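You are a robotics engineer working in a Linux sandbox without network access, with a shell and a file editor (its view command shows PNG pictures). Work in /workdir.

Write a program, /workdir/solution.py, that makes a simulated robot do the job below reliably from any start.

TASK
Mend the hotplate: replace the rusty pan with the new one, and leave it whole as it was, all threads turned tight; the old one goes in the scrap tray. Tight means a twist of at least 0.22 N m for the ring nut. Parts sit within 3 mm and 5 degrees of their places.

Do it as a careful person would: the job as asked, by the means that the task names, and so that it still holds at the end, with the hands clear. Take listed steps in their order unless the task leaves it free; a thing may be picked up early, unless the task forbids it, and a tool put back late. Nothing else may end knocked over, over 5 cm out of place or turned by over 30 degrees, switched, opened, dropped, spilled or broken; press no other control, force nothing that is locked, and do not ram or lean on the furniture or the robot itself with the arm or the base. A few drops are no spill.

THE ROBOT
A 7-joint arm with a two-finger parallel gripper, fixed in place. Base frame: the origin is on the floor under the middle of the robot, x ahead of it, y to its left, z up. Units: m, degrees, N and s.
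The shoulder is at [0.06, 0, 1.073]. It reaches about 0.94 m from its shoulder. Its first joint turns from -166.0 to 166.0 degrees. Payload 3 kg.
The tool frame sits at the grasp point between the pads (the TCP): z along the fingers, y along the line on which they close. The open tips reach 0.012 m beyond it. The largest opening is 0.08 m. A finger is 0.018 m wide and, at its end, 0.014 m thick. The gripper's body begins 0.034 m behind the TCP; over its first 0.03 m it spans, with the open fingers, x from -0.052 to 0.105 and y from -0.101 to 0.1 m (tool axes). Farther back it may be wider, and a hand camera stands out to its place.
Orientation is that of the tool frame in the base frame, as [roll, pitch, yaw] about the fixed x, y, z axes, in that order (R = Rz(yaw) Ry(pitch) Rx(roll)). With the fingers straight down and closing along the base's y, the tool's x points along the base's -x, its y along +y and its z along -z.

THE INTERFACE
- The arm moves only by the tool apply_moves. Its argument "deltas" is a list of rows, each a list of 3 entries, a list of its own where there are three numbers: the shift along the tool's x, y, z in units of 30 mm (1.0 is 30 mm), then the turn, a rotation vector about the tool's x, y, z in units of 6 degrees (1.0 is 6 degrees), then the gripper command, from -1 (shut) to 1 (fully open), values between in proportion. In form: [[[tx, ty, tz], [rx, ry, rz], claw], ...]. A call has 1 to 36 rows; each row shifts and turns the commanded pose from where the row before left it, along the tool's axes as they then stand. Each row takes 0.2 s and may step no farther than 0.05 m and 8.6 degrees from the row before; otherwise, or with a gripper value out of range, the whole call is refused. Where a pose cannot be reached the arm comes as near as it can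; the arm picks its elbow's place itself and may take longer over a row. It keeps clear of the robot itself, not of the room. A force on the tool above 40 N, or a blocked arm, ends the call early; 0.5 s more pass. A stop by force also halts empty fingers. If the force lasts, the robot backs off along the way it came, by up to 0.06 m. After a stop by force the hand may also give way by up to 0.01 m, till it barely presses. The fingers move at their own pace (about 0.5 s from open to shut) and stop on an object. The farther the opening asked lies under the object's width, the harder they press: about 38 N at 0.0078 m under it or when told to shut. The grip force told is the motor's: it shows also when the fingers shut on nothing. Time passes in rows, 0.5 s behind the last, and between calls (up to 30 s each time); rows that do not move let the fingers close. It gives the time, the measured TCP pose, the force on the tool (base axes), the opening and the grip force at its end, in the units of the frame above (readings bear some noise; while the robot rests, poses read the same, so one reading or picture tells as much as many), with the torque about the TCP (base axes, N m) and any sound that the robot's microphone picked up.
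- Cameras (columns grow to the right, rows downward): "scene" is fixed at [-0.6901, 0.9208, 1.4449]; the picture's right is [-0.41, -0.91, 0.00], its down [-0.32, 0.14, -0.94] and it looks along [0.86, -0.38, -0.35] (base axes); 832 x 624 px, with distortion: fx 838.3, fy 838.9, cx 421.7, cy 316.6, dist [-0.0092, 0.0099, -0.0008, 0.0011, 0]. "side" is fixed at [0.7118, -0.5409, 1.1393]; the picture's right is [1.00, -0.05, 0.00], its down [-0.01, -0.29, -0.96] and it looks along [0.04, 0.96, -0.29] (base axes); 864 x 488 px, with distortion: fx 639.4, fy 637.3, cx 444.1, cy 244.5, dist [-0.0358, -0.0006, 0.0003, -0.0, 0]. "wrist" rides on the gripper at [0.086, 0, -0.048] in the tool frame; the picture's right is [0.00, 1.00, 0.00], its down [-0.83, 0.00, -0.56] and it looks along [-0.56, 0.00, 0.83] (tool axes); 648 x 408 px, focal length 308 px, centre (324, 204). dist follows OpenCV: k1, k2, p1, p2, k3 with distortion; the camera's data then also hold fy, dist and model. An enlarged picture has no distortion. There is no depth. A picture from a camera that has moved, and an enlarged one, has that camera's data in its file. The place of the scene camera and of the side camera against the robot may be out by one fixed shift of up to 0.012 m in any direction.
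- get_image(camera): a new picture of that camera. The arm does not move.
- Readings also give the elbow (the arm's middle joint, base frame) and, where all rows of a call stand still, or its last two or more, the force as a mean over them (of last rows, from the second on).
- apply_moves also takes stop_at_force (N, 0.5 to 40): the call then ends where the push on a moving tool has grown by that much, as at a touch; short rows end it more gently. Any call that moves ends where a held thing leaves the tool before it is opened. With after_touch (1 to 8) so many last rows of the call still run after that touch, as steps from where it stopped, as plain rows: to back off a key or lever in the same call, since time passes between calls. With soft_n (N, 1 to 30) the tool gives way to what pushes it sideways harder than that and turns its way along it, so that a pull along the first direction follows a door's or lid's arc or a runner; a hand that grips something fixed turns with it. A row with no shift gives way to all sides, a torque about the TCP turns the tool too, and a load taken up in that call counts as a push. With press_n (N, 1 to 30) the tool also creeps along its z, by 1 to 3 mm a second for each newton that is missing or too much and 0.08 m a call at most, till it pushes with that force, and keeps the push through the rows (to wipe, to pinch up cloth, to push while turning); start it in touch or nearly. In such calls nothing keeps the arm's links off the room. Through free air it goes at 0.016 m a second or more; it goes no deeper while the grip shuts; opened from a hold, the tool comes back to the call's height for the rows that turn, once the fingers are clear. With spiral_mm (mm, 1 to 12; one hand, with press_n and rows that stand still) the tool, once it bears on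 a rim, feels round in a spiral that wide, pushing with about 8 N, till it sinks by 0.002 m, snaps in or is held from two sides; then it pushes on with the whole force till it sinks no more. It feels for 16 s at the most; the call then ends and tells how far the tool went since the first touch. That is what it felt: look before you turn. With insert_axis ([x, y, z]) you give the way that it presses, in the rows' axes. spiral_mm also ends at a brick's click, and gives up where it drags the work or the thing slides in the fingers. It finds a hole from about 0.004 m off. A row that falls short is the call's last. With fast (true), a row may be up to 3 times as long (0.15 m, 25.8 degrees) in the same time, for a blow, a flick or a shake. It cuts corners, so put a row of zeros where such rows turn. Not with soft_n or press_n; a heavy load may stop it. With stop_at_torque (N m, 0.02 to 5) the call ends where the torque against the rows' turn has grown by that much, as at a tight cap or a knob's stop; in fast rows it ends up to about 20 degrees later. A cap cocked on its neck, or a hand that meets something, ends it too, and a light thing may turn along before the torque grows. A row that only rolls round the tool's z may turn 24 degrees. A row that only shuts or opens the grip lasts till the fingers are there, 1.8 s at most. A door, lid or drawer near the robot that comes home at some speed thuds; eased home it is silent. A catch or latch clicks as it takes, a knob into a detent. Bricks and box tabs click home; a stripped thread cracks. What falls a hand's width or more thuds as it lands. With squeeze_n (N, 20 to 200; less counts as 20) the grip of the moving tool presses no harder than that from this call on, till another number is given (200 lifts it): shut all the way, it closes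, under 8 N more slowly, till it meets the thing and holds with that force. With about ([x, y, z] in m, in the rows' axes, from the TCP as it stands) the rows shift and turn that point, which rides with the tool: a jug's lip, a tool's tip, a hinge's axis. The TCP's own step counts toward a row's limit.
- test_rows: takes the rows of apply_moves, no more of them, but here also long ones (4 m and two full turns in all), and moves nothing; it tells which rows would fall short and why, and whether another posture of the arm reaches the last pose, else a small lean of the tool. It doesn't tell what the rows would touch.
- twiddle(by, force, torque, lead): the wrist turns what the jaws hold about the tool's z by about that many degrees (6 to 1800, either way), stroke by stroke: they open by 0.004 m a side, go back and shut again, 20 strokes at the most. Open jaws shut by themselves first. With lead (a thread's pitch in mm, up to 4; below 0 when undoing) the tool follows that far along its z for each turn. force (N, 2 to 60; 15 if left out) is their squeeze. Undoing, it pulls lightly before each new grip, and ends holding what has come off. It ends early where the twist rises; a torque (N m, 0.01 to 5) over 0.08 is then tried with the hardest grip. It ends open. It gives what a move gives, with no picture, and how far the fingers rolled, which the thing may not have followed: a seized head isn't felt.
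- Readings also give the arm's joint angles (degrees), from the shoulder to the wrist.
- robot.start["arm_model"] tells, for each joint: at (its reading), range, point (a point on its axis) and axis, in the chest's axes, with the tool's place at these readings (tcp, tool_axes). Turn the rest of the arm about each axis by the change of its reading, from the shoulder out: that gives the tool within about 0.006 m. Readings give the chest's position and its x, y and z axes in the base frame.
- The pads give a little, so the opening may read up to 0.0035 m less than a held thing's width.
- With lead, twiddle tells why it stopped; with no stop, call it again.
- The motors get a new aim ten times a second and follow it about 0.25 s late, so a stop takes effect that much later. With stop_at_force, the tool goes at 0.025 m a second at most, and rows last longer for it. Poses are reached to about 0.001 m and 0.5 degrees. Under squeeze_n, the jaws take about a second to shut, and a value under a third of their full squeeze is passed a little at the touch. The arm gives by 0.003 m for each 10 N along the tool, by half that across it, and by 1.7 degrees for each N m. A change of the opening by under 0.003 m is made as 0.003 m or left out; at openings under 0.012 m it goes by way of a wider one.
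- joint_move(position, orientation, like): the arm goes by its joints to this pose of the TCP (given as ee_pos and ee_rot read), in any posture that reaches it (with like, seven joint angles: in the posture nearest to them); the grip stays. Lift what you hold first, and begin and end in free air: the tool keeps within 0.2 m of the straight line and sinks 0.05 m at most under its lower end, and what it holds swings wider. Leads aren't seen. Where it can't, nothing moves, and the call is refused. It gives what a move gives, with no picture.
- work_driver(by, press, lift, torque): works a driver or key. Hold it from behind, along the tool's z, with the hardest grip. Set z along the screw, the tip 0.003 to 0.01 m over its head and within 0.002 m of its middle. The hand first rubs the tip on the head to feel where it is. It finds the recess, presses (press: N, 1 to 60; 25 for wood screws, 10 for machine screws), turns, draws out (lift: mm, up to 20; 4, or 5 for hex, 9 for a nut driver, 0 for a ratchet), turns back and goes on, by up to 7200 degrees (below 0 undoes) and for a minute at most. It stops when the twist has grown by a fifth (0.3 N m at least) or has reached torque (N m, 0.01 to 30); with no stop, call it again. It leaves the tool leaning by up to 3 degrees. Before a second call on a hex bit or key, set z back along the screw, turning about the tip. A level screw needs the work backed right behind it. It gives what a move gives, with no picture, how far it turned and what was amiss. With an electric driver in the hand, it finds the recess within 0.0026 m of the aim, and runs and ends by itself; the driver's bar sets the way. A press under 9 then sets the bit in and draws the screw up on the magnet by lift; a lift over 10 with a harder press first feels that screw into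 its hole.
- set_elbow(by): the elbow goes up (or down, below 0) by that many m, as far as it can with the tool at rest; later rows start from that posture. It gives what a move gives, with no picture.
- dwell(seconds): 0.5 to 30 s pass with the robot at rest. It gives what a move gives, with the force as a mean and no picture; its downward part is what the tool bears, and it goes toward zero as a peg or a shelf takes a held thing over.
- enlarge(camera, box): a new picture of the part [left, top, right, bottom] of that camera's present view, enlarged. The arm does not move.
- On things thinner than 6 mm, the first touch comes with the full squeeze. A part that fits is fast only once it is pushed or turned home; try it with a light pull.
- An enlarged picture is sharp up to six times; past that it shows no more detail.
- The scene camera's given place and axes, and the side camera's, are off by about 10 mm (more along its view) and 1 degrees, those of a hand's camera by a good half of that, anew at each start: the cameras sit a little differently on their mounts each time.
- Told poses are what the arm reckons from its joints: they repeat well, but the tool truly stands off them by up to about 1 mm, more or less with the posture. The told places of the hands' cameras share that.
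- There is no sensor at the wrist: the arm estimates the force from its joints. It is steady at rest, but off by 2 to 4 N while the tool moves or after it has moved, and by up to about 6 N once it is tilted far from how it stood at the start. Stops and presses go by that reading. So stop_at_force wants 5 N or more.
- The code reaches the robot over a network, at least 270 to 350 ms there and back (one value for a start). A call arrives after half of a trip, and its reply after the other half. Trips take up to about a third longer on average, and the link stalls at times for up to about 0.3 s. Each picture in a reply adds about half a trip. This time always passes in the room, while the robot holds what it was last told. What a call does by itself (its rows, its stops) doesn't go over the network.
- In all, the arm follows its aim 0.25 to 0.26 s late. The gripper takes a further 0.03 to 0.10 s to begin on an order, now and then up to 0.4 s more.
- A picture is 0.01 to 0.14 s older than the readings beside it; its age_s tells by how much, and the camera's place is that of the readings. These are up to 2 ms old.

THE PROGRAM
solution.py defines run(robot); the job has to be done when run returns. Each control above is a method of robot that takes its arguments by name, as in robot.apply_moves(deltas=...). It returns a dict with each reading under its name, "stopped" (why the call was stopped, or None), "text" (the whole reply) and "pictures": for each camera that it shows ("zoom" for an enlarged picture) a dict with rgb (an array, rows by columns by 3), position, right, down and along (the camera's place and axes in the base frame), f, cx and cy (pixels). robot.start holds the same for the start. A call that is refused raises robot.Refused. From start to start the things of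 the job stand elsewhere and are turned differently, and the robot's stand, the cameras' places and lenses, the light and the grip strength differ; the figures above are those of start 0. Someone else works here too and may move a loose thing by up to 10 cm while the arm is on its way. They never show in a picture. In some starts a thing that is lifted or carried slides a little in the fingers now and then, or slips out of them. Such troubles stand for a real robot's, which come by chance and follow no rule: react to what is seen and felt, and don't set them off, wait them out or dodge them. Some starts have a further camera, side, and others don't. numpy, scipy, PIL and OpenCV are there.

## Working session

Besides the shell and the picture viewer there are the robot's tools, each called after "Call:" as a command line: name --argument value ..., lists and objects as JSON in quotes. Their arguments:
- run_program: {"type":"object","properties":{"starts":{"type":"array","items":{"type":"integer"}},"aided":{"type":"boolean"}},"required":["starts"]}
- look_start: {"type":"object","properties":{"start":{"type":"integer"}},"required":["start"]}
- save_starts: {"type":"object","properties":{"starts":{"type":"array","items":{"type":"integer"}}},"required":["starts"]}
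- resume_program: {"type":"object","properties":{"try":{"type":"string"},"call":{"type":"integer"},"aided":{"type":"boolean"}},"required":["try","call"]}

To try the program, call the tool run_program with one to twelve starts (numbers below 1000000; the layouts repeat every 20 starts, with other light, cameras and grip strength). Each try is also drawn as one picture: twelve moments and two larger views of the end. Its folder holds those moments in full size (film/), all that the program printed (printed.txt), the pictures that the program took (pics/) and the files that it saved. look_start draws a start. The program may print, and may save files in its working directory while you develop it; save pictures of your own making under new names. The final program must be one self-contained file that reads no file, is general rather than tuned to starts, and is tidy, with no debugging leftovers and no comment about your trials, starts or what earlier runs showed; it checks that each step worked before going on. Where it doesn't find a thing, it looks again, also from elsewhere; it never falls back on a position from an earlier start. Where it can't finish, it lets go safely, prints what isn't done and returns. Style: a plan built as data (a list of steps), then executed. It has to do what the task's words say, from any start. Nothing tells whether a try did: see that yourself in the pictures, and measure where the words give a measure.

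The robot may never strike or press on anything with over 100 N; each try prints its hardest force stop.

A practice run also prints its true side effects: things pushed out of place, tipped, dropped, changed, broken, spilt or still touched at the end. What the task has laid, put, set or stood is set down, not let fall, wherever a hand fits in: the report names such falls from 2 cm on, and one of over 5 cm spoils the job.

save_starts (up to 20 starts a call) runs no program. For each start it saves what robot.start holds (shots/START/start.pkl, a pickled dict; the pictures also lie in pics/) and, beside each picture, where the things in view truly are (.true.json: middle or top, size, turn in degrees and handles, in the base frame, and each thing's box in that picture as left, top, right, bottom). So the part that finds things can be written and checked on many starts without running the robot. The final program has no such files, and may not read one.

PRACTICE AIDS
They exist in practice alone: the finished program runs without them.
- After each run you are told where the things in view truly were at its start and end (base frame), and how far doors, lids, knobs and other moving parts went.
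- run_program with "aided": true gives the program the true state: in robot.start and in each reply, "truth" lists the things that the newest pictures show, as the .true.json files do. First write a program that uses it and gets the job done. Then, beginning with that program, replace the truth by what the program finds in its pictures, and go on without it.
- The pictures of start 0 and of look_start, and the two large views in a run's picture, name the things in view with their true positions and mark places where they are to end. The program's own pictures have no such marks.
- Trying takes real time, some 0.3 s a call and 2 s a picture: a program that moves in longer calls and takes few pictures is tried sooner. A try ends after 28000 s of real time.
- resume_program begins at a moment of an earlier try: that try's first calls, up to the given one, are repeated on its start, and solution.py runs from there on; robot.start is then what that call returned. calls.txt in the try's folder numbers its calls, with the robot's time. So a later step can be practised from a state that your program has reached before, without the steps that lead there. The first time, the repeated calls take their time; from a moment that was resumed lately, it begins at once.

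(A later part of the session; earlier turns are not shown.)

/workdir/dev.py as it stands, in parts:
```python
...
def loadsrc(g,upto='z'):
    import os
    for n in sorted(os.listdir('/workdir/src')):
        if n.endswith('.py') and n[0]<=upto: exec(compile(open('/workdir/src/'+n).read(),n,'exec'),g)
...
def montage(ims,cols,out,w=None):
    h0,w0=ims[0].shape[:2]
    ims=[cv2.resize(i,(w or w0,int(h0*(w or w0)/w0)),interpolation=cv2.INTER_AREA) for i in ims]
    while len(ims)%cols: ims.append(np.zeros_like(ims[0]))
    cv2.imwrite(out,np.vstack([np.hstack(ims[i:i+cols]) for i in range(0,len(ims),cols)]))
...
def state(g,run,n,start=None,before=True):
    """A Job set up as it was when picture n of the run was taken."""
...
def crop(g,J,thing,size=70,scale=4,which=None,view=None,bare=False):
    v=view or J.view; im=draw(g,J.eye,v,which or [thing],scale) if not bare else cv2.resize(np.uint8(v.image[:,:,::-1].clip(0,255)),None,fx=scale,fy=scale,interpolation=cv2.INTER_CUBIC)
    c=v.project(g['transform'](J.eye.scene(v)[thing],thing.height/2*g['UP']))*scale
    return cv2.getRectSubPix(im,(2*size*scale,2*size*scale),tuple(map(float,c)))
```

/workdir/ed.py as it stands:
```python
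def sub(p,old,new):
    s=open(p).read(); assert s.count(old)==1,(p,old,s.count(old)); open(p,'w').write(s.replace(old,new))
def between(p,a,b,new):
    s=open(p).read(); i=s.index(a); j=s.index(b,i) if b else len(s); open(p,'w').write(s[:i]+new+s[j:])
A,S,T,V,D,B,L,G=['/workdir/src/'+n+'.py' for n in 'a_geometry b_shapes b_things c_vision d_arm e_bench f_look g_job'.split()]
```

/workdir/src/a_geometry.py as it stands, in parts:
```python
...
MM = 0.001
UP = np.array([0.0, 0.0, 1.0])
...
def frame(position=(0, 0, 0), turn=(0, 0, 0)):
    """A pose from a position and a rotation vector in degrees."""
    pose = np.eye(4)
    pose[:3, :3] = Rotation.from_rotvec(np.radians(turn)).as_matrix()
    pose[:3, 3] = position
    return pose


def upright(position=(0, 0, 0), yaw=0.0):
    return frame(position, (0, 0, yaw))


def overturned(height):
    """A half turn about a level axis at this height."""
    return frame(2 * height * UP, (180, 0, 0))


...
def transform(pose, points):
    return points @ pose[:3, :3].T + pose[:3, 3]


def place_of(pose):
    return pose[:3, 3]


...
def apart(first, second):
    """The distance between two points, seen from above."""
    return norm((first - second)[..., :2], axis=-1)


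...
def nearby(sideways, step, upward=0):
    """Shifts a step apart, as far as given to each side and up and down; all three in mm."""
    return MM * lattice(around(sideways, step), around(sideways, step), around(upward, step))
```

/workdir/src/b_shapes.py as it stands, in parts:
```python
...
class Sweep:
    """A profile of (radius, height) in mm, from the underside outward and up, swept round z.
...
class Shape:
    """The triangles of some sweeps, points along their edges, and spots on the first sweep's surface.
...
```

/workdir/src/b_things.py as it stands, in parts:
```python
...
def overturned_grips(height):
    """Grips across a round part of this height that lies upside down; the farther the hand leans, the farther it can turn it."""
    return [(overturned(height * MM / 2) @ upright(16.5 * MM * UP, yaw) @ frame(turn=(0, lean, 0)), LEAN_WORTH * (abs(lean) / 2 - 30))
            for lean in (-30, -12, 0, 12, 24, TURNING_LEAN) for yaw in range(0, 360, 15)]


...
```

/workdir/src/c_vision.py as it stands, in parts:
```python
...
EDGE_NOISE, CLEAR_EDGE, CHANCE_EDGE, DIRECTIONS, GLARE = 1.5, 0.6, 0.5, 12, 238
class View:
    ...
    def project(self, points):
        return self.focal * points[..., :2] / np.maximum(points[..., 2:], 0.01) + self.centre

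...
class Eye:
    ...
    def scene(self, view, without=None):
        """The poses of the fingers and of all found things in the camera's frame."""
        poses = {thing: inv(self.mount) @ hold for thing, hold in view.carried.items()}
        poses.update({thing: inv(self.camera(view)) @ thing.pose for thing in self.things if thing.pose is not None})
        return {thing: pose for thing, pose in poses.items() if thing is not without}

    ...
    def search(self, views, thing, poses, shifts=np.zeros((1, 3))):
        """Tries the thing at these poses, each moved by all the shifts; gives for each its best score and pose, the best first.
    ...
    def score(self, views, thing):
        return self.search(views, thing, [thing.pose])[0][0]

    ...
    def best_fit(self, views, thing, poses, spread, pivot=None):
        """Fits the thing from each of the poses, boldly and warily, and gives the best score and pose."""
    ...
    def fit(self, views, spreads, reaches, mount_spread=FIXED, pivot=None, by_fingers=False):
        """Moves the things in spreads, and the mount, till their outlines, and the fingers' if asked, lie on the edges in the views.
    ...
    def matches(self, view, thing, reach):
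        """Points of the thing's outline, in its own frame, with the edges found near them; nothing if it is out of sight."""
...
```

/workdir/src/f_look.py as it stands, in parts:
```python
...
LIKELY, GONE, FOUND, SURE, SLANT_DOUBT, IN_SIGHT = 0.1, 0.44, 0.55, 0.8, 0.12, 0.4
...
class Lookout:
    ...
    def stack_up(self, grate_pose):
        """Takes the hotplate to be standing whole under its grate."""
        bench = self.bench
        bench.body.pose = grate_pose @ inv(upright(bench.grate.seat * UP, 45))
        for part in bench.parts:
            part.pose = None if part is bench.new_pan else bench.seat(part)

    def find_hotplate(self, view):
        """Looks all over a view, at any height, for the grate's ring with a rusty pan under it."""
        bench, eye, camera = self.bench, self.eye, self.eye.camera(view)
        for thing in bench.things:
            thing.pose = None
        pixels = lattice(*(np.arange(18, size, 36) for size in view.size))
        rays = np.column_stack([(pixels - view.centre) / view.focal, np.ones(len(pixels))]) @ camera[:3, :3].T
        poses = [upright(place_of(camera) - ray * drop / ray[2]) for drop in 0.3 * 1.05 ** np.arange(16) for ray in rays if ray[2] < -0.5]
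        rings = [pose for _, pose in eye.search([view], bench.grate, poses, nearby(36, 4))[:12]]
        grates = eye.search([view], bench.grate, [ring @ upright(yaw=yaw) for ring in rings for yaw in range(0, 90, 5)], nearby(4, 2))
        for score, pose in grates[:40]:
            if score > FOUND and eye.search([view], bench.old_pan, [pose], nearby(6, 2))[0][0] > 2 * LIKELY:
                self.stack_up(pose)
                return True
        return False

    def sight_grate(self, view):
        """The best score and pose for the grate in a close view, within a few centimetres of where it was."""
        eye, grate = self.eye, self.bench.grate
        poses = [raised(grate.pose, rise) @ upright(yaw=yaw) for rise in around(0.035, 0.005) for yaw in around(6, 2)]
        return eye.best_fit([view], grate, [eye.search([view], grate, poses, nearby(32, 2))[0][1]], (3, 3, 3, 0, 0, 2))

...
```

View /tmp/m.png

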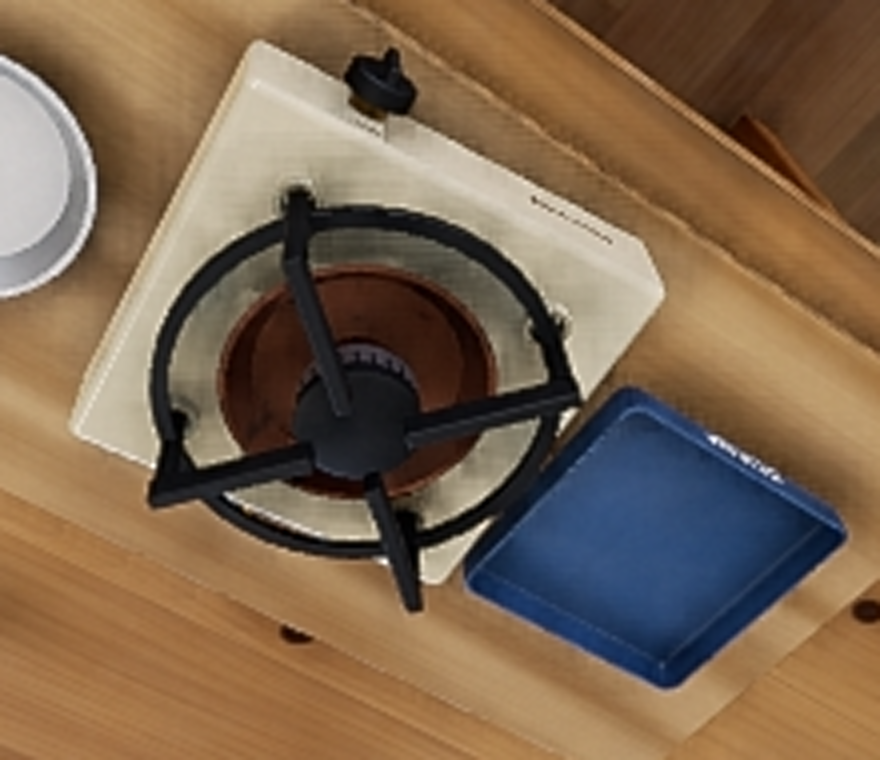

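```bash
cd /workdir; export OMP_NUM_THREADS=1 OPENBLAS_NUM_THREADS=1; python - <<'E'
from ed import *
between(L,"        rings = [pose for _, pose in eye.search([view], bench.grate, poses, nearby(36, 4))[:12]]","    def sight_grate",'''        poses = [pose for pose in poses if apart(place_of(pose), self.arm.shoulder) < 1]
        rings = [pose for _, pose in eye.search([view], bench.grate, poses, nearby(36, 4))[:150]
                 if eye.search([view], bench.old_pan, [pose], nearby(6, 2))[0][0] > 2 * LIKELY]
        grates = eye.search([view], bench.grate, [ring @ upright(yaw=yaw) for ring in rings[:12] for yaw in range(0, 90, 5)], nearby(4, 2))
        if not grates or grates[0][0] < FOUND:
            return False
        self.stack_up(grates[0][1])
        return True

''')
sub(T,"LEAN_WORTH * (abs(lean) / 2 - 30))","LEAN_WORTH * (abs(lean) / 2 - 360))")
E
cat > t34.py <<'E'
from dev import *
g={}; loadsrc(g); globals().update(g)
np.set_printoptions(precision=0,suppress=True)
bad=0;n_=0;T=0
for run in sorted(glob.glob('/workdir/runs/'+sys.argv[1])):
  for n in ((1,2,3,4,5,6,7,8) if '350' in run else (1,2)):
    J,d,names=state(g,run,n); t=time.process_time(); ok=J.find_hotplate(J.view); T+=time.process_time()-t; n_+=1
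    tr=d['truth'].get('pot grate')
    e=norm(J.bench.grate.middle-tr['centre'])/MM if ok and tr else -1
    if not ok or e>22 or e<0: print(run[-12:],n,ok,'%.0f'%e,bool(tr))
print(n_,'views',T/n_,'s each')
E
(python t34.py '0[45]0*' > /tmp/a.txt 2>&1 & python t34.py '0[34][589]*' > /tmp/b.txt 2>&1; wait); cat /tmp/a.txt /tmp/b.txt;  sed -n '/^ 211.3/,/^ 257/p' runs/050_start354/log.txt | cut -c1-170; sed -n '/^ 662.5/,/^ 745/p' runs/050_start351/log.txt | cut -c1-170; sed -n '/^1581/,/^1790/p' runs/050_start351/log.txt | cut -c1-170;  sed -n '/^1438/,/^1527/p' runs/050_start353/log.txt | cut -c1-170
```

```text
050_start350 5 False -1 True
050_start350 8 False -1 True
38 views 2.9014458046842106 s each
038_start276 1 True 116 True
038_start276 2 True 116 True
039_start276 1 True 117 True
049_start324 1 False -1 True
049_start324 2 False -1 True
52 views 2.774583169903847 s each
 211.3   v25 examine burner cap True flat 0.85 at [768.9 195.6 754.9] tilt 179.9 ERR [ 0.9  0.6 -0.1] cpu 0
 217.2   v26 glance tray 0.97/1.00 hotplate 0.90/0.95 grate 0.94/0.88 cap 0.93/1.00 crown 0.95/0.92 nut 0.00/0.14 pan 0.94/0.83 pan 0.93/1.00
 217.2 STEP[107] fit burner cap
 227.3      slanted 0.81 at [768.2 196.  754.7] tilt 179.6 ERR [ 0.2  1.  -0.3]
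 227.3   v27 follow burner cap score 0.79 shown 1.00 at [768.4 195.8 755. ] tilt 180.0 ERR [0.4 0.8 0. ]
 235.6   v27 LOSE burner cap
 235.6 TROUBLE in close_in the fingers met something on their way to the burner cap
 235.6 T the fingers met something on their way to the burner cap
 257.4   v30 examine burner cap True flat 0.83 at [768.8 195.4 754.7] tilt 179.7 ERR [ 0.8  0.4 -0.3] cpu 1
 662.5      slanted 0.75 at [462.6 498.1 766.9] tilt 44.5 ERR [-2.4  3.1 -4.1]
 662.5   v66 examine burner cap True flat 0.48 at [465.  495.3 770.6] tilt 134.9 ERR [ 0.   0.3 -0.4] cpu 3
 676.9   v67 glance tray 0.97/0.87 hotplate 0.93/0.95 grate 0.94/0.99 cap 0.75/0.64 crown 0.96/0.91 nut 0.00/0.14 pan 0.95/0.83 pan 0.97/1.00
 676.9 STEP[321] fit burner cap
 688.1      slanted 0.78 at [464.9 495.5 771.7] tilt 134.8 ERR [-0.1  0.5  0.7]
 688.1   v68 follow burner cap score 0.78 shown 0.93 at [464.9 495.5 771.7] tilt 134.8 ERR [-0.1  0.5  0.7]
 695.8   v68 LOSE burner cap
 695.8 TROUBLE in close_in the fingers met something on their way to the burner cap
 695.8 T the fingers met something on their way to the burner cap
 719.0      slanted 0.75 at [462.9 497.8 767.9] tilt 47.0 ERR [-3.1  2.8 -3.1]
 719.0   v71 examine burner cap True flat 0.45 at [465.6 495.  771.5] tilt 132.8 ERR [-0.4 -0.   0.5] cpu 3
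 726.7   v72 glance tray 0.97/0.87 hotplate 0.93/0.95 grate 0.93/0.99 cap 0.76/0.66 crown 0.96/0.91 nut 0.00/0.14 pan 0.95/0.83 pan 0.96/1.00
 726.7 STEP[344] fit burner cap
 737.5      slanted 0.96 at [466.2 494.5 771.8] tilt 134.2 ERR [ 0.2 -0.5  0.8]
 737.5   v73 follow burner cap score 0.85 shown 0.60 at [463.4 497.4 768. ] tilt 45.8 ERR [-2.6  2.4 -3. ]
 745.1   v73 LOSE burner cap
1581.3      slanted 0.90 at [712.6 299.8 756.9] tilt 179.7 ERR [-0.4 -0.2 -0.1]
1581.3   v147 examine flame crown True flat 0.69 at [712.6 299.8 756.9] tilt 179.7 ERR [-0.4 -0.2 -0.1] cpu 3
1589.9   v148 glance tray 0.88/1.00 hotplate 0.92/0.97 grate 0.94/0.99 cap 0.97/1.00 crown 0.93/0.83 nut 0.93/0.81 pan 0.92/0.88 pan 0.75/1.00
1589.9 STEP[760] fit flame crown
1599.5   v149 follow flame crown score 0.84 shown 0.72 at [712.8 300.3 757.2] tilt 180.0 ERR [-0.2  0.3  0.2]
1613.6      slanted 0.76 at [712.7 299.9 756.4] tilt 165.3 ERR [-0.3 -0.1 -0.6]
1613.6   v150 follow flame crown score 0.74 shown 0.82 at [712.6 299.8 752.4] tilt 0.2 ERR [-0.4 -0.2 -4.6]
1626.5      slanted 0.64 at [712.8 299.9 752.2] tilt 0.4 ERR [-0.2 -0.1 -4.8]
1626.5   v151 LOSE flame crown
1626.5 TROUBLE in follow the flame crown is not where it should be
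1626.5 T the flame crown is not where it should be
1649.1      slanted 0.90 at [712.4 300.  757. ] tilt 179.5 ERR [-0.6 -0.   0. ]
1649.1   v154 examine flame crown True flat 0.68 at [712.4 300.  757. ] tilt 179.5 ERR [-0.6 -0.   0. ] cpu 3
1657.7   v155 glance tray 0.87/1.00 hotplate 0.92/0.97 grate 0.94/0.99 cap 0.97/1.00 crown 0.93/0.85 nut 0.94/0.81 pan 0.91/0.88 pan 0.80/1.00
1657.7 STEP[787] fit flame crown
1667.5      slanted 0.77 at [712.8 299.7 757.1] tilt 179.7 ERR [-0.2 -0.3  0.1]
1667.5   v156 follow flame crown score 0.77 shown 0.84 at [712.8 299.6 757.2] tilt 180.0 ERR [-0.2 -0.4  0.2]
1672.6   gripped at tilt 12 roll 76 off [ 0.1 -0.1 -0.1]
1676.6   taken gap 52.8 force 34.8
1695.0   v157 held flame crown None score 0.78 shown 0.99 at [160.3 646.1 791.4] tilt 156.9 ERR [-0.7  0.1  1.4] changed [-0.2 -0.   0.8] 1.0
1695.0   lined up tilt 13 roll -21 droop 0.0
1700.1   let go, off [-0.   0.2 -2.7]
1705.6      slanted 0.71 at [157.9 646.2 750.8] tilt 7.6 ERR [-0.1  0.2  5.8]
1705.6   v158 follow flame crown score 0.71 shown 1.00 at [157.9 646.2 750.8] tilt 7.6 ERR [-0.1  0.2  5.8]
1714.2   v159 glance tray 0.86/1.00 hotplate 0.92/0.97 grate 0.94/0.99 cap 0.97/1.00 crown 0.80/1.00 nut 0.94/0.81 pan 0.91/0.88 pan 0.29/1.00
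1714.2   v159 LOSE new pan
1732.8   v162 examine new pan True flat 0.95 at [635.7 230.6 756.3] tilt 0.0 ERR [-0.3  0.6  0.3] cpu 0
1738.1   v163 glance tray 0.88/1.00 hotplate 0.93/0.97 grate 0.94/0.99 cap 0.98/1.00 crown 0.81/1.00 nut 0.93/0.81 pan 0.92/0.88 pan 0.96/1.00
1738.1 STEP[826] fit flame crown
1746.5      slanted 0.57 at [159.3 648.8 749.1] tilt 1.1 ERR [1.3 2.8 4.1]
1746.5   v164 follow flame crown score 0.80 shown 1.00 at [157.8 645.5 745.2] tilt 179.8 ERR [-0.2 -0.5  0.2]
1746.5 TROUBLE in close_in the hand has no room to take the flame crown
1746.5 T the hand has no room to take the flame crown
1755.3   v165 glance tray 0.86/1.00 hotplate 0.92/0.97 grate 0.95/0.99 cap 0.97/1.00 crown 0.91/1.00 nut 0.94/0.80 pan 0.91/0.88 pan 0.97/1.00
1755.3 STEP[834] fit flame crown
1769.4      slanted 0.80 at [157.6 645.9 745.3] tilt 163.1 ERR [-0.4 -0.1  0.3]
1769.4   v166 follow flame crown score 0.77 shown 1.00 at [157.6 645.8 745.3] tilt 180.0 ERR [-0.4 -0.2  0.3]
1774.5   gripped at tilt 48 roll 62 off [-0.4  0.4 -0.2]
1778.6   taken gap 53.2 force 35.0
1789.7   v167 held flame crown None score 0.80 shown 0.75 at [165.3 654.8 797.8] tilt 91.9 ERR [-0.7 -0.2  0.8] changed [-0.6  0.1 -0.8] 3.9
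1789.7   lined up tilt 35 roll -20 droop 0.0
1794.9   let go, off [ 0.2 -0.3  0.2]
1800.3      slanted 0.64 at [171.1 642.4 735.7] tilt 12.5 ERR [20.1 32.4 -9.3]
1800.3   v168 LOSE flame crown
1800.3 TROUBLE in follow the flame crown is not where it should be
1800.3 T the flame crown is not where it should be
1820.3   v171 examine flame crown True flat 0.96 at [150.5 609.8 745. ] tilt 0.0 ERR [-0.5 -0.2  0. ] cpu 1
1826.7   v172 glance tray 0.86/1.00 hotplate 0.90/0.97 grate 0.94/0.99 cap 0.98/1.00 crown 0.94/1.00 nut 0.93/0.81 pan 0.94/0.88 pan 0.96/1.00
1826.7 STEP[870] fit flame crown
1834.8   v173 follow flame crown score 0.97 shown 1.00 at [150.5 610.1 745.4] tilt 0.0 ERR [-0.5  0.1  0.4]
1839.6   gripped at tilt 0 roll -51 off [0.1 0.4 0.4]
1843.7   taken gap 53.6 force 35.1
1857.9   v174 held flame crown None score 0.90 shown 0.84 at [537.  393.8 886.2] tilt 0.4 ERR [ 0.  -0.2  0.2] changed [-0.3 -0.  -0.1] 0.0
1857.9   v174 follow hotplate score 0.92 shown 0.62 at [537.2 394.1 778.7] tilt 0.0 ERR [  0.2   1.1 -14.3]
1857.9   lined up tilt 0 roll 62 droop 0.0
1863.8   let go, off [ 0.6 -0.1  0.3]
1869.0   v175 follow hotplate score 0.92 shown 0.81 at [537.2 394.1 778.6] tilt 0.0 ERR [  0.2   1.1 -14.4]
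1869.0   v175 follow flame crown score 0.98 shown 0.92 at [537.8 394.2 839.5] tilt 0.0 ERR [-0.2  0.2  0.5]
1876.1   v176 glance tray 0.89/1.00 hotplate 0.92/0.95 grate 0.94/0.99 cap 0.97/1.00 crown 0.96/0.92 nut 0.00/0.15 pan 0.95/0.83 pan 0.96/1.00
1876.1 RESULT edge flame crown at [537.8 394.2 839.5] tilt 0.0 ERR [-0.2  0.2  0.5]
1880.7   v177 glance tray 0.88/1.00 hotplate 0.91/0.95 grate 0.94/0.99 cap 0.97/1.00 crown 0.96/0.92 nut 0.00/0.15 pan 0.95/0.83 pan 0.96/1.00
1880.7 STEP[900] set_aside flame crown
1887.7   v178 follow hotplate score 0.92 shown 0.83 at [537.2 393.9 778.8] tilt 0.0 ERR [  0.2   0.9 -14.2]
1887.7   v178 follow flame crown score 0.97 shown 0.91 at [537.6 394.  839.5] tilt 0.0 ERR [-0.4  0.   0.5]
1892.9   gripped at tilt 0 roll 2 off [ 0.3 -0.   0.7]
1896.9   taken gap 53.6 force 34.7
1907.3   v179 held flame crown None score 0.95 shown 0.84 at [733.9 175.  790.7] tilt 0.2 ERR [-0.1  0.   0.7] changed [-0.   0.  -0.8] 0.2
1907.3   lined up tilt 0 roll -59 droop 0.0
1912.7   let go, off [ 0.8 -0.4  0.2]
1918.1   v180 follow flame crown score 0.92 shown 1.00 at [734.8 174.1 757.2] tilt 0.0 ERR [-0.2  0.1  0.2]
1927.0   v181 glance tray 0.88/1.00 hotplate 0.91/0.97 grate 0.94/0.99 cap 0.97/1.00 crown 0.93/1.00 nut 0.93/0.81 pan 0.93/0.88 pan 0.97/1.00
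1932.7 END cpu 148 pictures 181
1438.7   gripped at tilt 30 roll 108 off [-0.3 -0.5  0.1]
1442.8   taken gap 53.4 force 28.0
1460.2   v137 held flame crown None score 0.81 shown 1.00 at [765.8 318.7 809.5] tilt 96.2 ERR [ 0.8 -0.3  0.5] changed [ 0.1  0.  -0.2] 0.2
1460.2   lined up tilt 54 roll -98 droop 0.0
1465.6   let go, off [0.5 0.7 0.2]
1471.3      slanted 0.96 at [777.8 293.3 756.9] tilt 0.2 ERR [-0.2 -0.7 -0.1]
1471.3   v138 follow flame crown score 0.96 shown 1.00 at [777.8 293.3 756.9] tilt 0.2 ERR [-0.2 -0.7 -0.1]
1484.5   v139 glance tray 0.97/1.00 hotplate 0.92/0.97 grate 0.94/0.95 cap 0.98/0.70 crown 0.93/1.00 nut 0.92/0.81 pan 0.93/0.88 pan 0.94/1.00
1484.5 STEP[747] fit flame crown
1493.1   v140 follow flame crown score 0.92 shown 1.00 at [778.4 293.5 756.8] tilt 0.0 ERR [ 0.4 -0.5 -0.2]
1498.1   gripped at tilt 0 roll 94 off [-0.5  0.  -0.5]
1502.0   stop[756] apply_moves stopped in row 2: the held thing left the tool; the  [1.7 0.  0. ] gap 0.0
1502.0   v140 LOSE flame crown
1502.0   let go, off [ 10.5 -18.9  18.5]
1506.5 TROUBLE in take the flame crown did not come up with the fingers
1506.5 T the flame crown did not come up with the fingers
1526.4   v143 examine flame crown True flat 0.93 at [777.3 292.2 756.7] tilt 0.0 ERR [ 0.3 -0.8 -0.3] cpu 1
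1532.7   v144 glance tray 0.97/1.00 hotplate 0.93/0.97 grate 0.94/0.95 cap 0.97/0.70 crown 0.93/1.00 nut 0.94/0.80 pan 0.94/0.88 pan 0.94/1.00
1532.7 STEP[773] fit flame crown
1541.5   v145 follow flame crown score 0.92 shown 1.00 at [776.9 292.3 756.7] tilt 0.0 ERR [-0.1 -0.7 -0.3]
1546.5   gripped at tilt 0 roll 94 off [0.1 0.6 0. ]
1550.5   taken gap 53.0 force 28.2
1562.1   v146 held flame crown None score 0.96 shown 1.00 at [625.7 425.9 885.8] tilt 0.6 ERR [ 0.7 -0.1 -0.2] changed [-0.7  0.   0.8] 0.4
1562.1   v146 follow hotplate score 0.92 shown 0.57 at [626.5 425.9 778.4] tilt 0.0 ERR [  1.5  -0.1 -14.6]
1562.1   lined up tilt 0 roll -95 droop 0.0
1568.4   let go, off [0.  0.6 0.5]
1574.1   v147 follow hotplate score 0.92 shown 0.76 at [626.4 426.  778.7] tilt 0.0 ERR [  1.4  -0.  -14.3]
1574.1   v147 follow flame crown score 0.96 shown 0.90 at [626.5 426.6 839.6] tilt 0.0 ERR [ 0.5 -0.4  0.6]
1583.4   v148 glance tray 0.97/1.00 hotplate 0.91/0.95 grate 0.94/0.97 cap 0.97/0.70 crown 0.95/0.92 nut 0.00/0.15 pan 0.95/0.83 pan 0.95/1.00
1583.4 RESULT edge flame crown at [626.5 426.6 839.6] tilt 0.0 ERR [ 0.5 -0.4  0.6]
1588.0   v149 glance tray 0.97/1.00 hotplate 0.92/0.95 grate 0.94/0.95 cap 0.97/0.70 crown 0.96/0.92 nut 0.00/0.15 pan 0.96/0.83 pan 0.95/1.00
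1588.0 STEP[803] set_aside flame crown
1596.1   v150 follow hotplate score 0.92 shown 0.77 at [626.7 425.6 778.5] tilt 0.0 ERR [  1.7  -0.4 -14.5]
1596.1   v150 follow flame crown score 0.97 shown 0.91 at [626.7 426.  839.1] tilt 0.0 ERR [ 0.7 -1.   0.1]
1601.2   gripped at tilt 0 roll -5 off [-0.6  0.1 -0.3]
1605.4   taken gap 53.0 force 28.4
1614.0   v151 held flame crown None score 0.93 shown 0.99 at [738.2 273.4 792. ] tilt 0.3 ERR [ 0.2 -0.6  0. ] changed [0.6 0.  0.2] 0.2
1614.0   lined up tilt 0 roll 98 droop 0.0
1619.6   let go, off [0.1 0.3 0.3]
1625.2   v152 follow flame crown score 0.89 shown 1.00 at [738.5 272.5 756.8] tilt 0.0 ERR [ 0.5 -0.5 -0.2]
1633.8   v153 glance tray 0.97/1.00 hotplate 0.90/0.97 grate 0.94/0.95 cap 0.98/0.70 crown 0.92/1.00 nut 0.93/0.80 pan 0.93/0.88 pan 0.95/1.00
1639.5 END cpu 107 pictures 153
```

```bash
cd /workdir; export OMP_NUM_THREADS=1 OPENBLAS_NUM_THREADS=1; cat > t35.py <<'E'
from dev import *
g={}; loadsrc(g); globals().update(g)
ims=[]
for run,n,name in (('050_start351',149,'flame crown'),('050_start351',150,'flame crown'),('050_start351',166,'flame crown'),('050_start354',27,'burner cap')):
    J,d,names=state(g,'/workdir/runs/'+run,n); t=names[name]; c=np.array(d['truth'][name]['centre'])
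    t.pose=upright(c-t.height/2*UP)@overturned(t.height/2)
    s,t.pose=J.eye.best_fit([J.view],t,[t.pose],(2,2,0.4,0,0,2)); print(s)
    ims+=[crop(g,J,t,75,3,bare=True),crop(g,J,t,75,3)]
montage(ims,4,'/tmp/m.png')
E
python t35.py
```

```text
0.8242785930633545
0.733642578125
0.7773808836936951
0.7890320420265198
```

View /tmp/m.png

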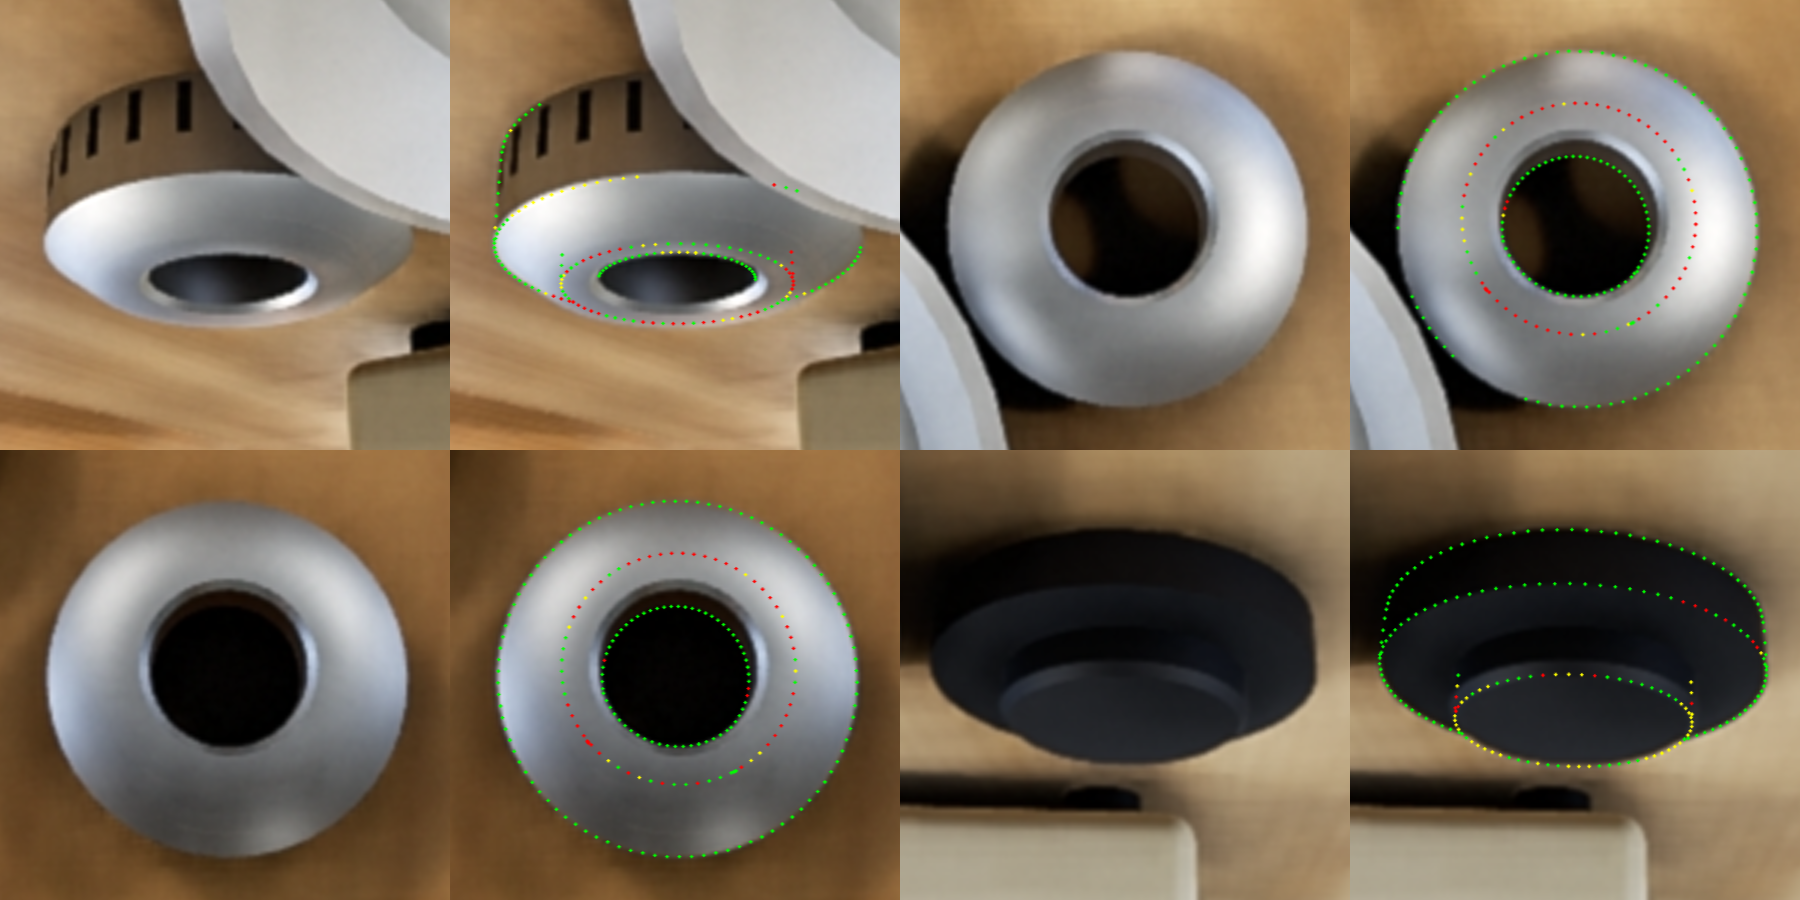

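```bash
cd /workdir; export OMP_NUM_THREADS=1 OPENBLAS_NUM_THREADS=1; cat > t36.py <<'E'
from dev import *
import re
g={}; loadsrc(g); globals().update(g)
name=sys.argv[1]; S=[]
for run in glob.glob('/workdir/runs/05*')+['/workdir/runs/049_start324']:
    for m in re.finditer(r'v(\d+) (follow|examine) %s [^\n]*tilt ([\d.]+) ERR'%name,open(run+'/log.txt').read()):
        n=int(m[1]); tilt=float(m[3])
        if tilt<80 or (tilt<100 and '354' in run and n>50): continue
        try: J,d,names=state(g,run,n+1 if m[2]=='examine' else n)
        except Exception: continue
        t=names[name]
        if t.pose is None or name not in d['truth']: continue
        pose=t.pose; J,d,names=state(g,run,n); t=names[name]; t.pose=pose
        t.pose=frame(np.array(d['truth'][name]['centre'])-t.middle)@pose
        S.append((J,t,t.pose,run[-3:],n))
print(len(S),'views')
def shape(p):
    if name=='flame crown': return Shape([Sweep([(p[0],p[1]),(p[2],0),(p[3],0),(27,p[4]),(27,20),(19.9,20),(18.7,12),(p[0],12)],CRE,True)],2)
    return Shape([Sweep([(p[0],0),(p[1],p[2]),(p[1],p[3]),(28,p[3]),(28,p[4]),(10,16)],CRE)],2)
def cost(p,refit=False):
    sh=shape(p); tot=[];sc=[]
    for k,(J,t,pose,r,n) in enumerate(S):
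        t.shape=sh; t.pose=pose
        J.eye.fit([J.view],{t:(1,1,0.7,1,1,0)},(2,1.5))
        for loc,px,nn,s in J.eye.matches(J.view,t,3):
            e=norm(J.view.project(transform(J.eye.scene(J.view)[t],loc))-px,axis=1); tot.append(np.mean(np.minimum(s/CLEAR_EDGE,1)*np.exp(-(e/0.8)**2)))
        sc.append(J.eye.score([J.view],t))
    return np.mean(tot),np.mean(sc),np.min(sc)
for CRE,p in ([((1,3,4,5,7),[11.6,1.3,13,18.5,5.5]),((0,3,4,5,7),[11.6,1.3,13,18.5,5.5])] if name=='flame crown' else [((0,3,4),[16.5,17.7,1.2,6.8,14.6]),((1,3,4),[16.5,17.7,1.2,6.8,14.6])]):
    p=np.array(p,float); best=cost(p)
    for step in (0.6,0.3,0.3):
        for i in range(len(p)):
            for sgn in (1,-1):
                q=p.copy(); q[i]+=sgn*step; c=cost(q)
                if c[0]>best[0]: best,p=c,q; break
    print(CRE,p,np.round(best,3),flush=True)
E
(python t36.py 'flame crown' > /tmp/a.txt 2>&1 & python t36.py 'burner cap' > /tmp/b.txt 2>&1; wait); cat /tmp/a.txt /tmp/b.txt
```

```text
18 views
(1, 3, 4, 5, 7) [11.6  1.3 12.7 19.7  5.2] [0.753 0.909 0.455]
(0, 3, 4, 5, 7) [11.6  1.6 13.  19.7  5.2] [0.799 0.911 0.454]
53 views
(0, 3, 4) [16.5 17.7  1.2  6.8 14.6] [0.686 0.81  0.   ]
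(1, 3, 4) [16.2 18.   1.8  6.8 14.9] [0.7  0.82 0.  ]
```

```bash
cd /workdir; ls; wc -l src/*; cat mk.sh; cat src/b_shapes*
```

```text
aided
ba.pkl
ba.py
ba0.py
ba2.py
ba3.py
chk.py
col.py
dev.py
devlog.py
drops.py
ed.py
flips.py
lib0.py
mk.sh
mka.sh
mkres.py
mont.py
mounts
mounts.pkl
nutd.py
odd.py
old
ortho.py
pics
runs
shots
show.py
solution.py
src
start0
summ.py
t1.py
t10.py
t11.py
t12.py
t13.py
t14.py
t15.py
t16.py
t17.py
t18.py
t19.py
t2.py
t20.py
t21.py
t22.py
t23.py
t24.py
t25.py
t26.py
t27.py
t28.py
t29.py
t3.py
t30.py
t31.py
t32.py
t33.py
t34.py
t35.py
t36.py
t4.py
t5.py
t6.py
t7.py
t8.py
t9.py
tile.py
truth.py
  120 src/a_geometry.py
   97 src/b_shapes.py
  122 src/b_things.py
  260 src/c_vision.py
  102 src/d_arm.py
  235 src/e_bench.py
  357 src/f_look.py
  232 src/g_job.py
 1525 total
cd /workdir
if [ "$1" = final ]; then cat src/*.py > solution.py; else cat src/*.py devlog.py $1 > solution.py; fi
python -c "import solution" && wc -l solution.py
# ------------------------------------------------------------------------------------------ shapes

class Sweep:
    """A profile of (radius, height) in mm, from the underside outward and up, swept round z.

    A hollow profile is a closed loop; another one is shut at both ends. stretch draws the circles out
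    to rounded rectangles. creases are the numbers of the profile's points that show as lines.
    """

    def __init__(self, profile, creases=(), hollow=False, stretch=(0, 0), at=(0, 0, 0), yaw=0, sides=32):
        angle = (np.arange(sides) + 0.5) * 2 * np.pi / sides
        spokes = np.stack([np.cos(angle), np.sin(angle), 0 * angle], axis=1) / np.cos(np.pi / sides / 1.2)
        rings = [np.sign(spokes) * (*stretch, 0) + radius * spokes + height * UP for radius, height in profile]
        ends = (rings[-1], rings[0]) if hollow else (rings[0] * UP, rings[-1] * UP)
        self.rings = transform(upright(yaw=yaw), MM * (np.array([ends[0], *rings, ends[1]]) + at))
        self.creases = np.isin(np.arange(len(profile)), creases)


class Shape:
    """The triangles of some sweeps, points along their edges, and spots on the first sweep's surface.

    The points lie spacing mm apart. lines, in mm, stand in for the edges where only these are well defined.
    """

    def __init__(self, sweeps, spacing=2.5, lines=()):
        triangles, edges = [], []
        for sweep in sweeps:
            ring, beside = sweep.rings, np.roll(sweep.rings, -1, axis=1)
            normal = unit(np.cross(beside[:-1] - ring[1:], beside[1:] - ring[:-1]))
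            triangles += [np.stack(corners, axis=2).reshape(-1, 3, 3)
                          for corners in ((ring[:-1], beside[:-1], beside[1:]), (ring[:-1], beside[1:], ring[1:]))]
            crease = np.broadcast_to(sweep.creases[:, None, None], ring[1:-1].shape)
            edges += [np.stack(edge, axis=2).reshape(-1, 5, 3) for edge in (
                (ring[1:-1], beside[1:-1], normal[:-1], normal[1:], crease),
                (ring[2:], ring[1:-1], np.roll(normal[1:], 1, axis=1), normal[1:], 0 * normal[1:]))]
        if lines:
            edges = [[(MM * np.array(start), MM * np.array(end), UP, UP, np.ones(3)) for start, end in lines]]
        self.triangles = np.concatenate(triangles)
        start, end, first, second, crease = np.concatenate(edges).transpose(1, 0, 2)
        convex = np.sum(np.cross(second, first) * unit(end - start), axis=1) > 0.01
        counts = np.ceil(norm(end - start, axis=1) / spacing / MM).astype(int) * (convex | (crease[:, 0] > 0))
        edge = np.repeat(np.arange(len(counts)), counts)
        share = np.concatenate([(np.arange(count) + 0.5) / count for count in counts if count])
        self.points = start[edge] + share[:, None] * (end - start)[edge]
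        self.tangents = unit(end - start)[edge]
        self.normals = np.stack([first[edge], second[edge]])
        self.crease = crease[edge, 0] > 0
        skin = np.concatenate(triangles[:2])
        a, b, c = skin.transpose(1, 0, 2)
        areas, chance = np.cross(b - a, c - a), np.random.default_rng(0)
        faces = chance.choice(len(areas), 300, p=norm(areas, axis=1) / norm(areas, axis=1).sum())
        self.spots = np.einsum("nk,nkj->nj", chance.dirichlet((2, 2, 2), len(faces)), skin[faces])
        self.spot_normals = unit(areas[faces])

    def contour(self, eye):
        """Which edge points lie on the silhouette or on a crease that faces the eye."""
        first, second = np.sum(self.normals * (eye - self.points), axis=2) > 0
        return (first != second) | (self.crease & first)

    def face(self, eye):
        """Which spots of the surface face the eye squarely."""
        return np.sum(self.spot_normals * unit(eye - self.spots), axis=1) > 0.45


QUARTERS = (0, 90, 180, 270)
PAN_SHAPE = Shape([Sweep([(11.8, 0), (49.9, 0), (63, 18), (59.3, 18), (48.4, 3), (11.8, 3)], (2, 3, 4, 5), True, sides=48)])
NUT_SHAPE = Shape([Sweep([(11.4, 0), (18.4, 0), (19.1, 1), (19.1, 15), (18.4, 16.3), (11.4, 16.3)], (1, 4, 5), True)], 1.5)
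CROWN_SHAPE = Shape([Sweep([(11.6, 1), (17, 0), (17, 5), (27, 5), (27, 20), (19.9, 20), (18.7, 12), (11.6, 12)],
                           (1, 3, 4, 5, 7), True)], 2)
CAP_SHAPE = Shape([Sweep([(17, 0), (17, 6.8), (28, 6.8), (28, 14.6), (10, 16)], (0, 2, 3))], 2)
GRATE_SHAPE = Shape(
    [Sweep([(83.8, 22.7), (91.5, 22.7), (91.5, 27.9), (83.8, 27.9)], (), True, sides=48)]
    + [Sweep([(2.5, -0.5), (4.9, 3), (4.9, 55)], at=(88, 0, 0), yaw=yaw, sides=12) for yaw in QUARTERS]
    + [Sweep([(0, 54.2), (0, 67.4)], stretch=(36.1, 3.65), at=(56.9, 0, 0), yaw=yaw, sides=4) for yaw in QUARTERS])
BODY_SHAPE = Shape(
    [Sweep([(6.5, 4), (6.5, 59.4), (2.9, 63)], stretch=(98.45, 93.45), sides=12),
     Sweep([(11, 63), (11, 89.8), (9.6, 93.2), (6.8, 93.2)], (2, 3))]
    + [Sweep([(7.75, 63), (10.5, 63), (10.5, 71), (7.75, 71)], (2, 3), True, at=(88, 0, 0), yaw=yaw + 45, sides=16)
       for yaw in QUARTERS])
TRAY_SHAPE = Shape([Sweep([(9.2, 3), (10, 24), (6.9, 24), (6.9, 4)], stretch=(69.9, 64.9), sides=16)])
BOARD_SHAPE = Shape([Sweep([(0, 0), (0, 11.5)], (1,), stretch=(360, 165), sides=4)], 5)


def fingers_shape(gap):
    """The two fingers, whose dark pads show sharp seams against their white backs."""
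    half = gap / MM / 2
    return Shape(
        [Sweep([(0, -9), (0, 8)], stretch=(8.8, 4.7), at=(0, side * (half + 4.7), 0), sides=4) for side in (-1, 1)]
        + [Sweep([(0, -9), (0, 8), (9, 34)], stretch=(8.8, 2.5), at=(0, side * (half + 11.9), 0), sides=4) for side in (-1, 1)], 0.5,
        [((-8.8, side * (half + y), -7), (-8.8, side * (half + y), 5)) for side in (-1, 1) for y in (9.4, 14.35)]
        + [((-9.5, side * (half + 2), -9), (-9.5, side * (half + 13), -9)) for side in (-1, 1)])


def finger_backs(gap):
    """Points on the fingers' white backs, on the side toward the camera."""
    return MM * np.array([(-8.8, side * (gap / MM / 2 + y + max(z - 8, 0) / 3), z)
                          for side in (-1, 1) for y in (11, 12, 13) for z in range(-4, 21, 2)])
```

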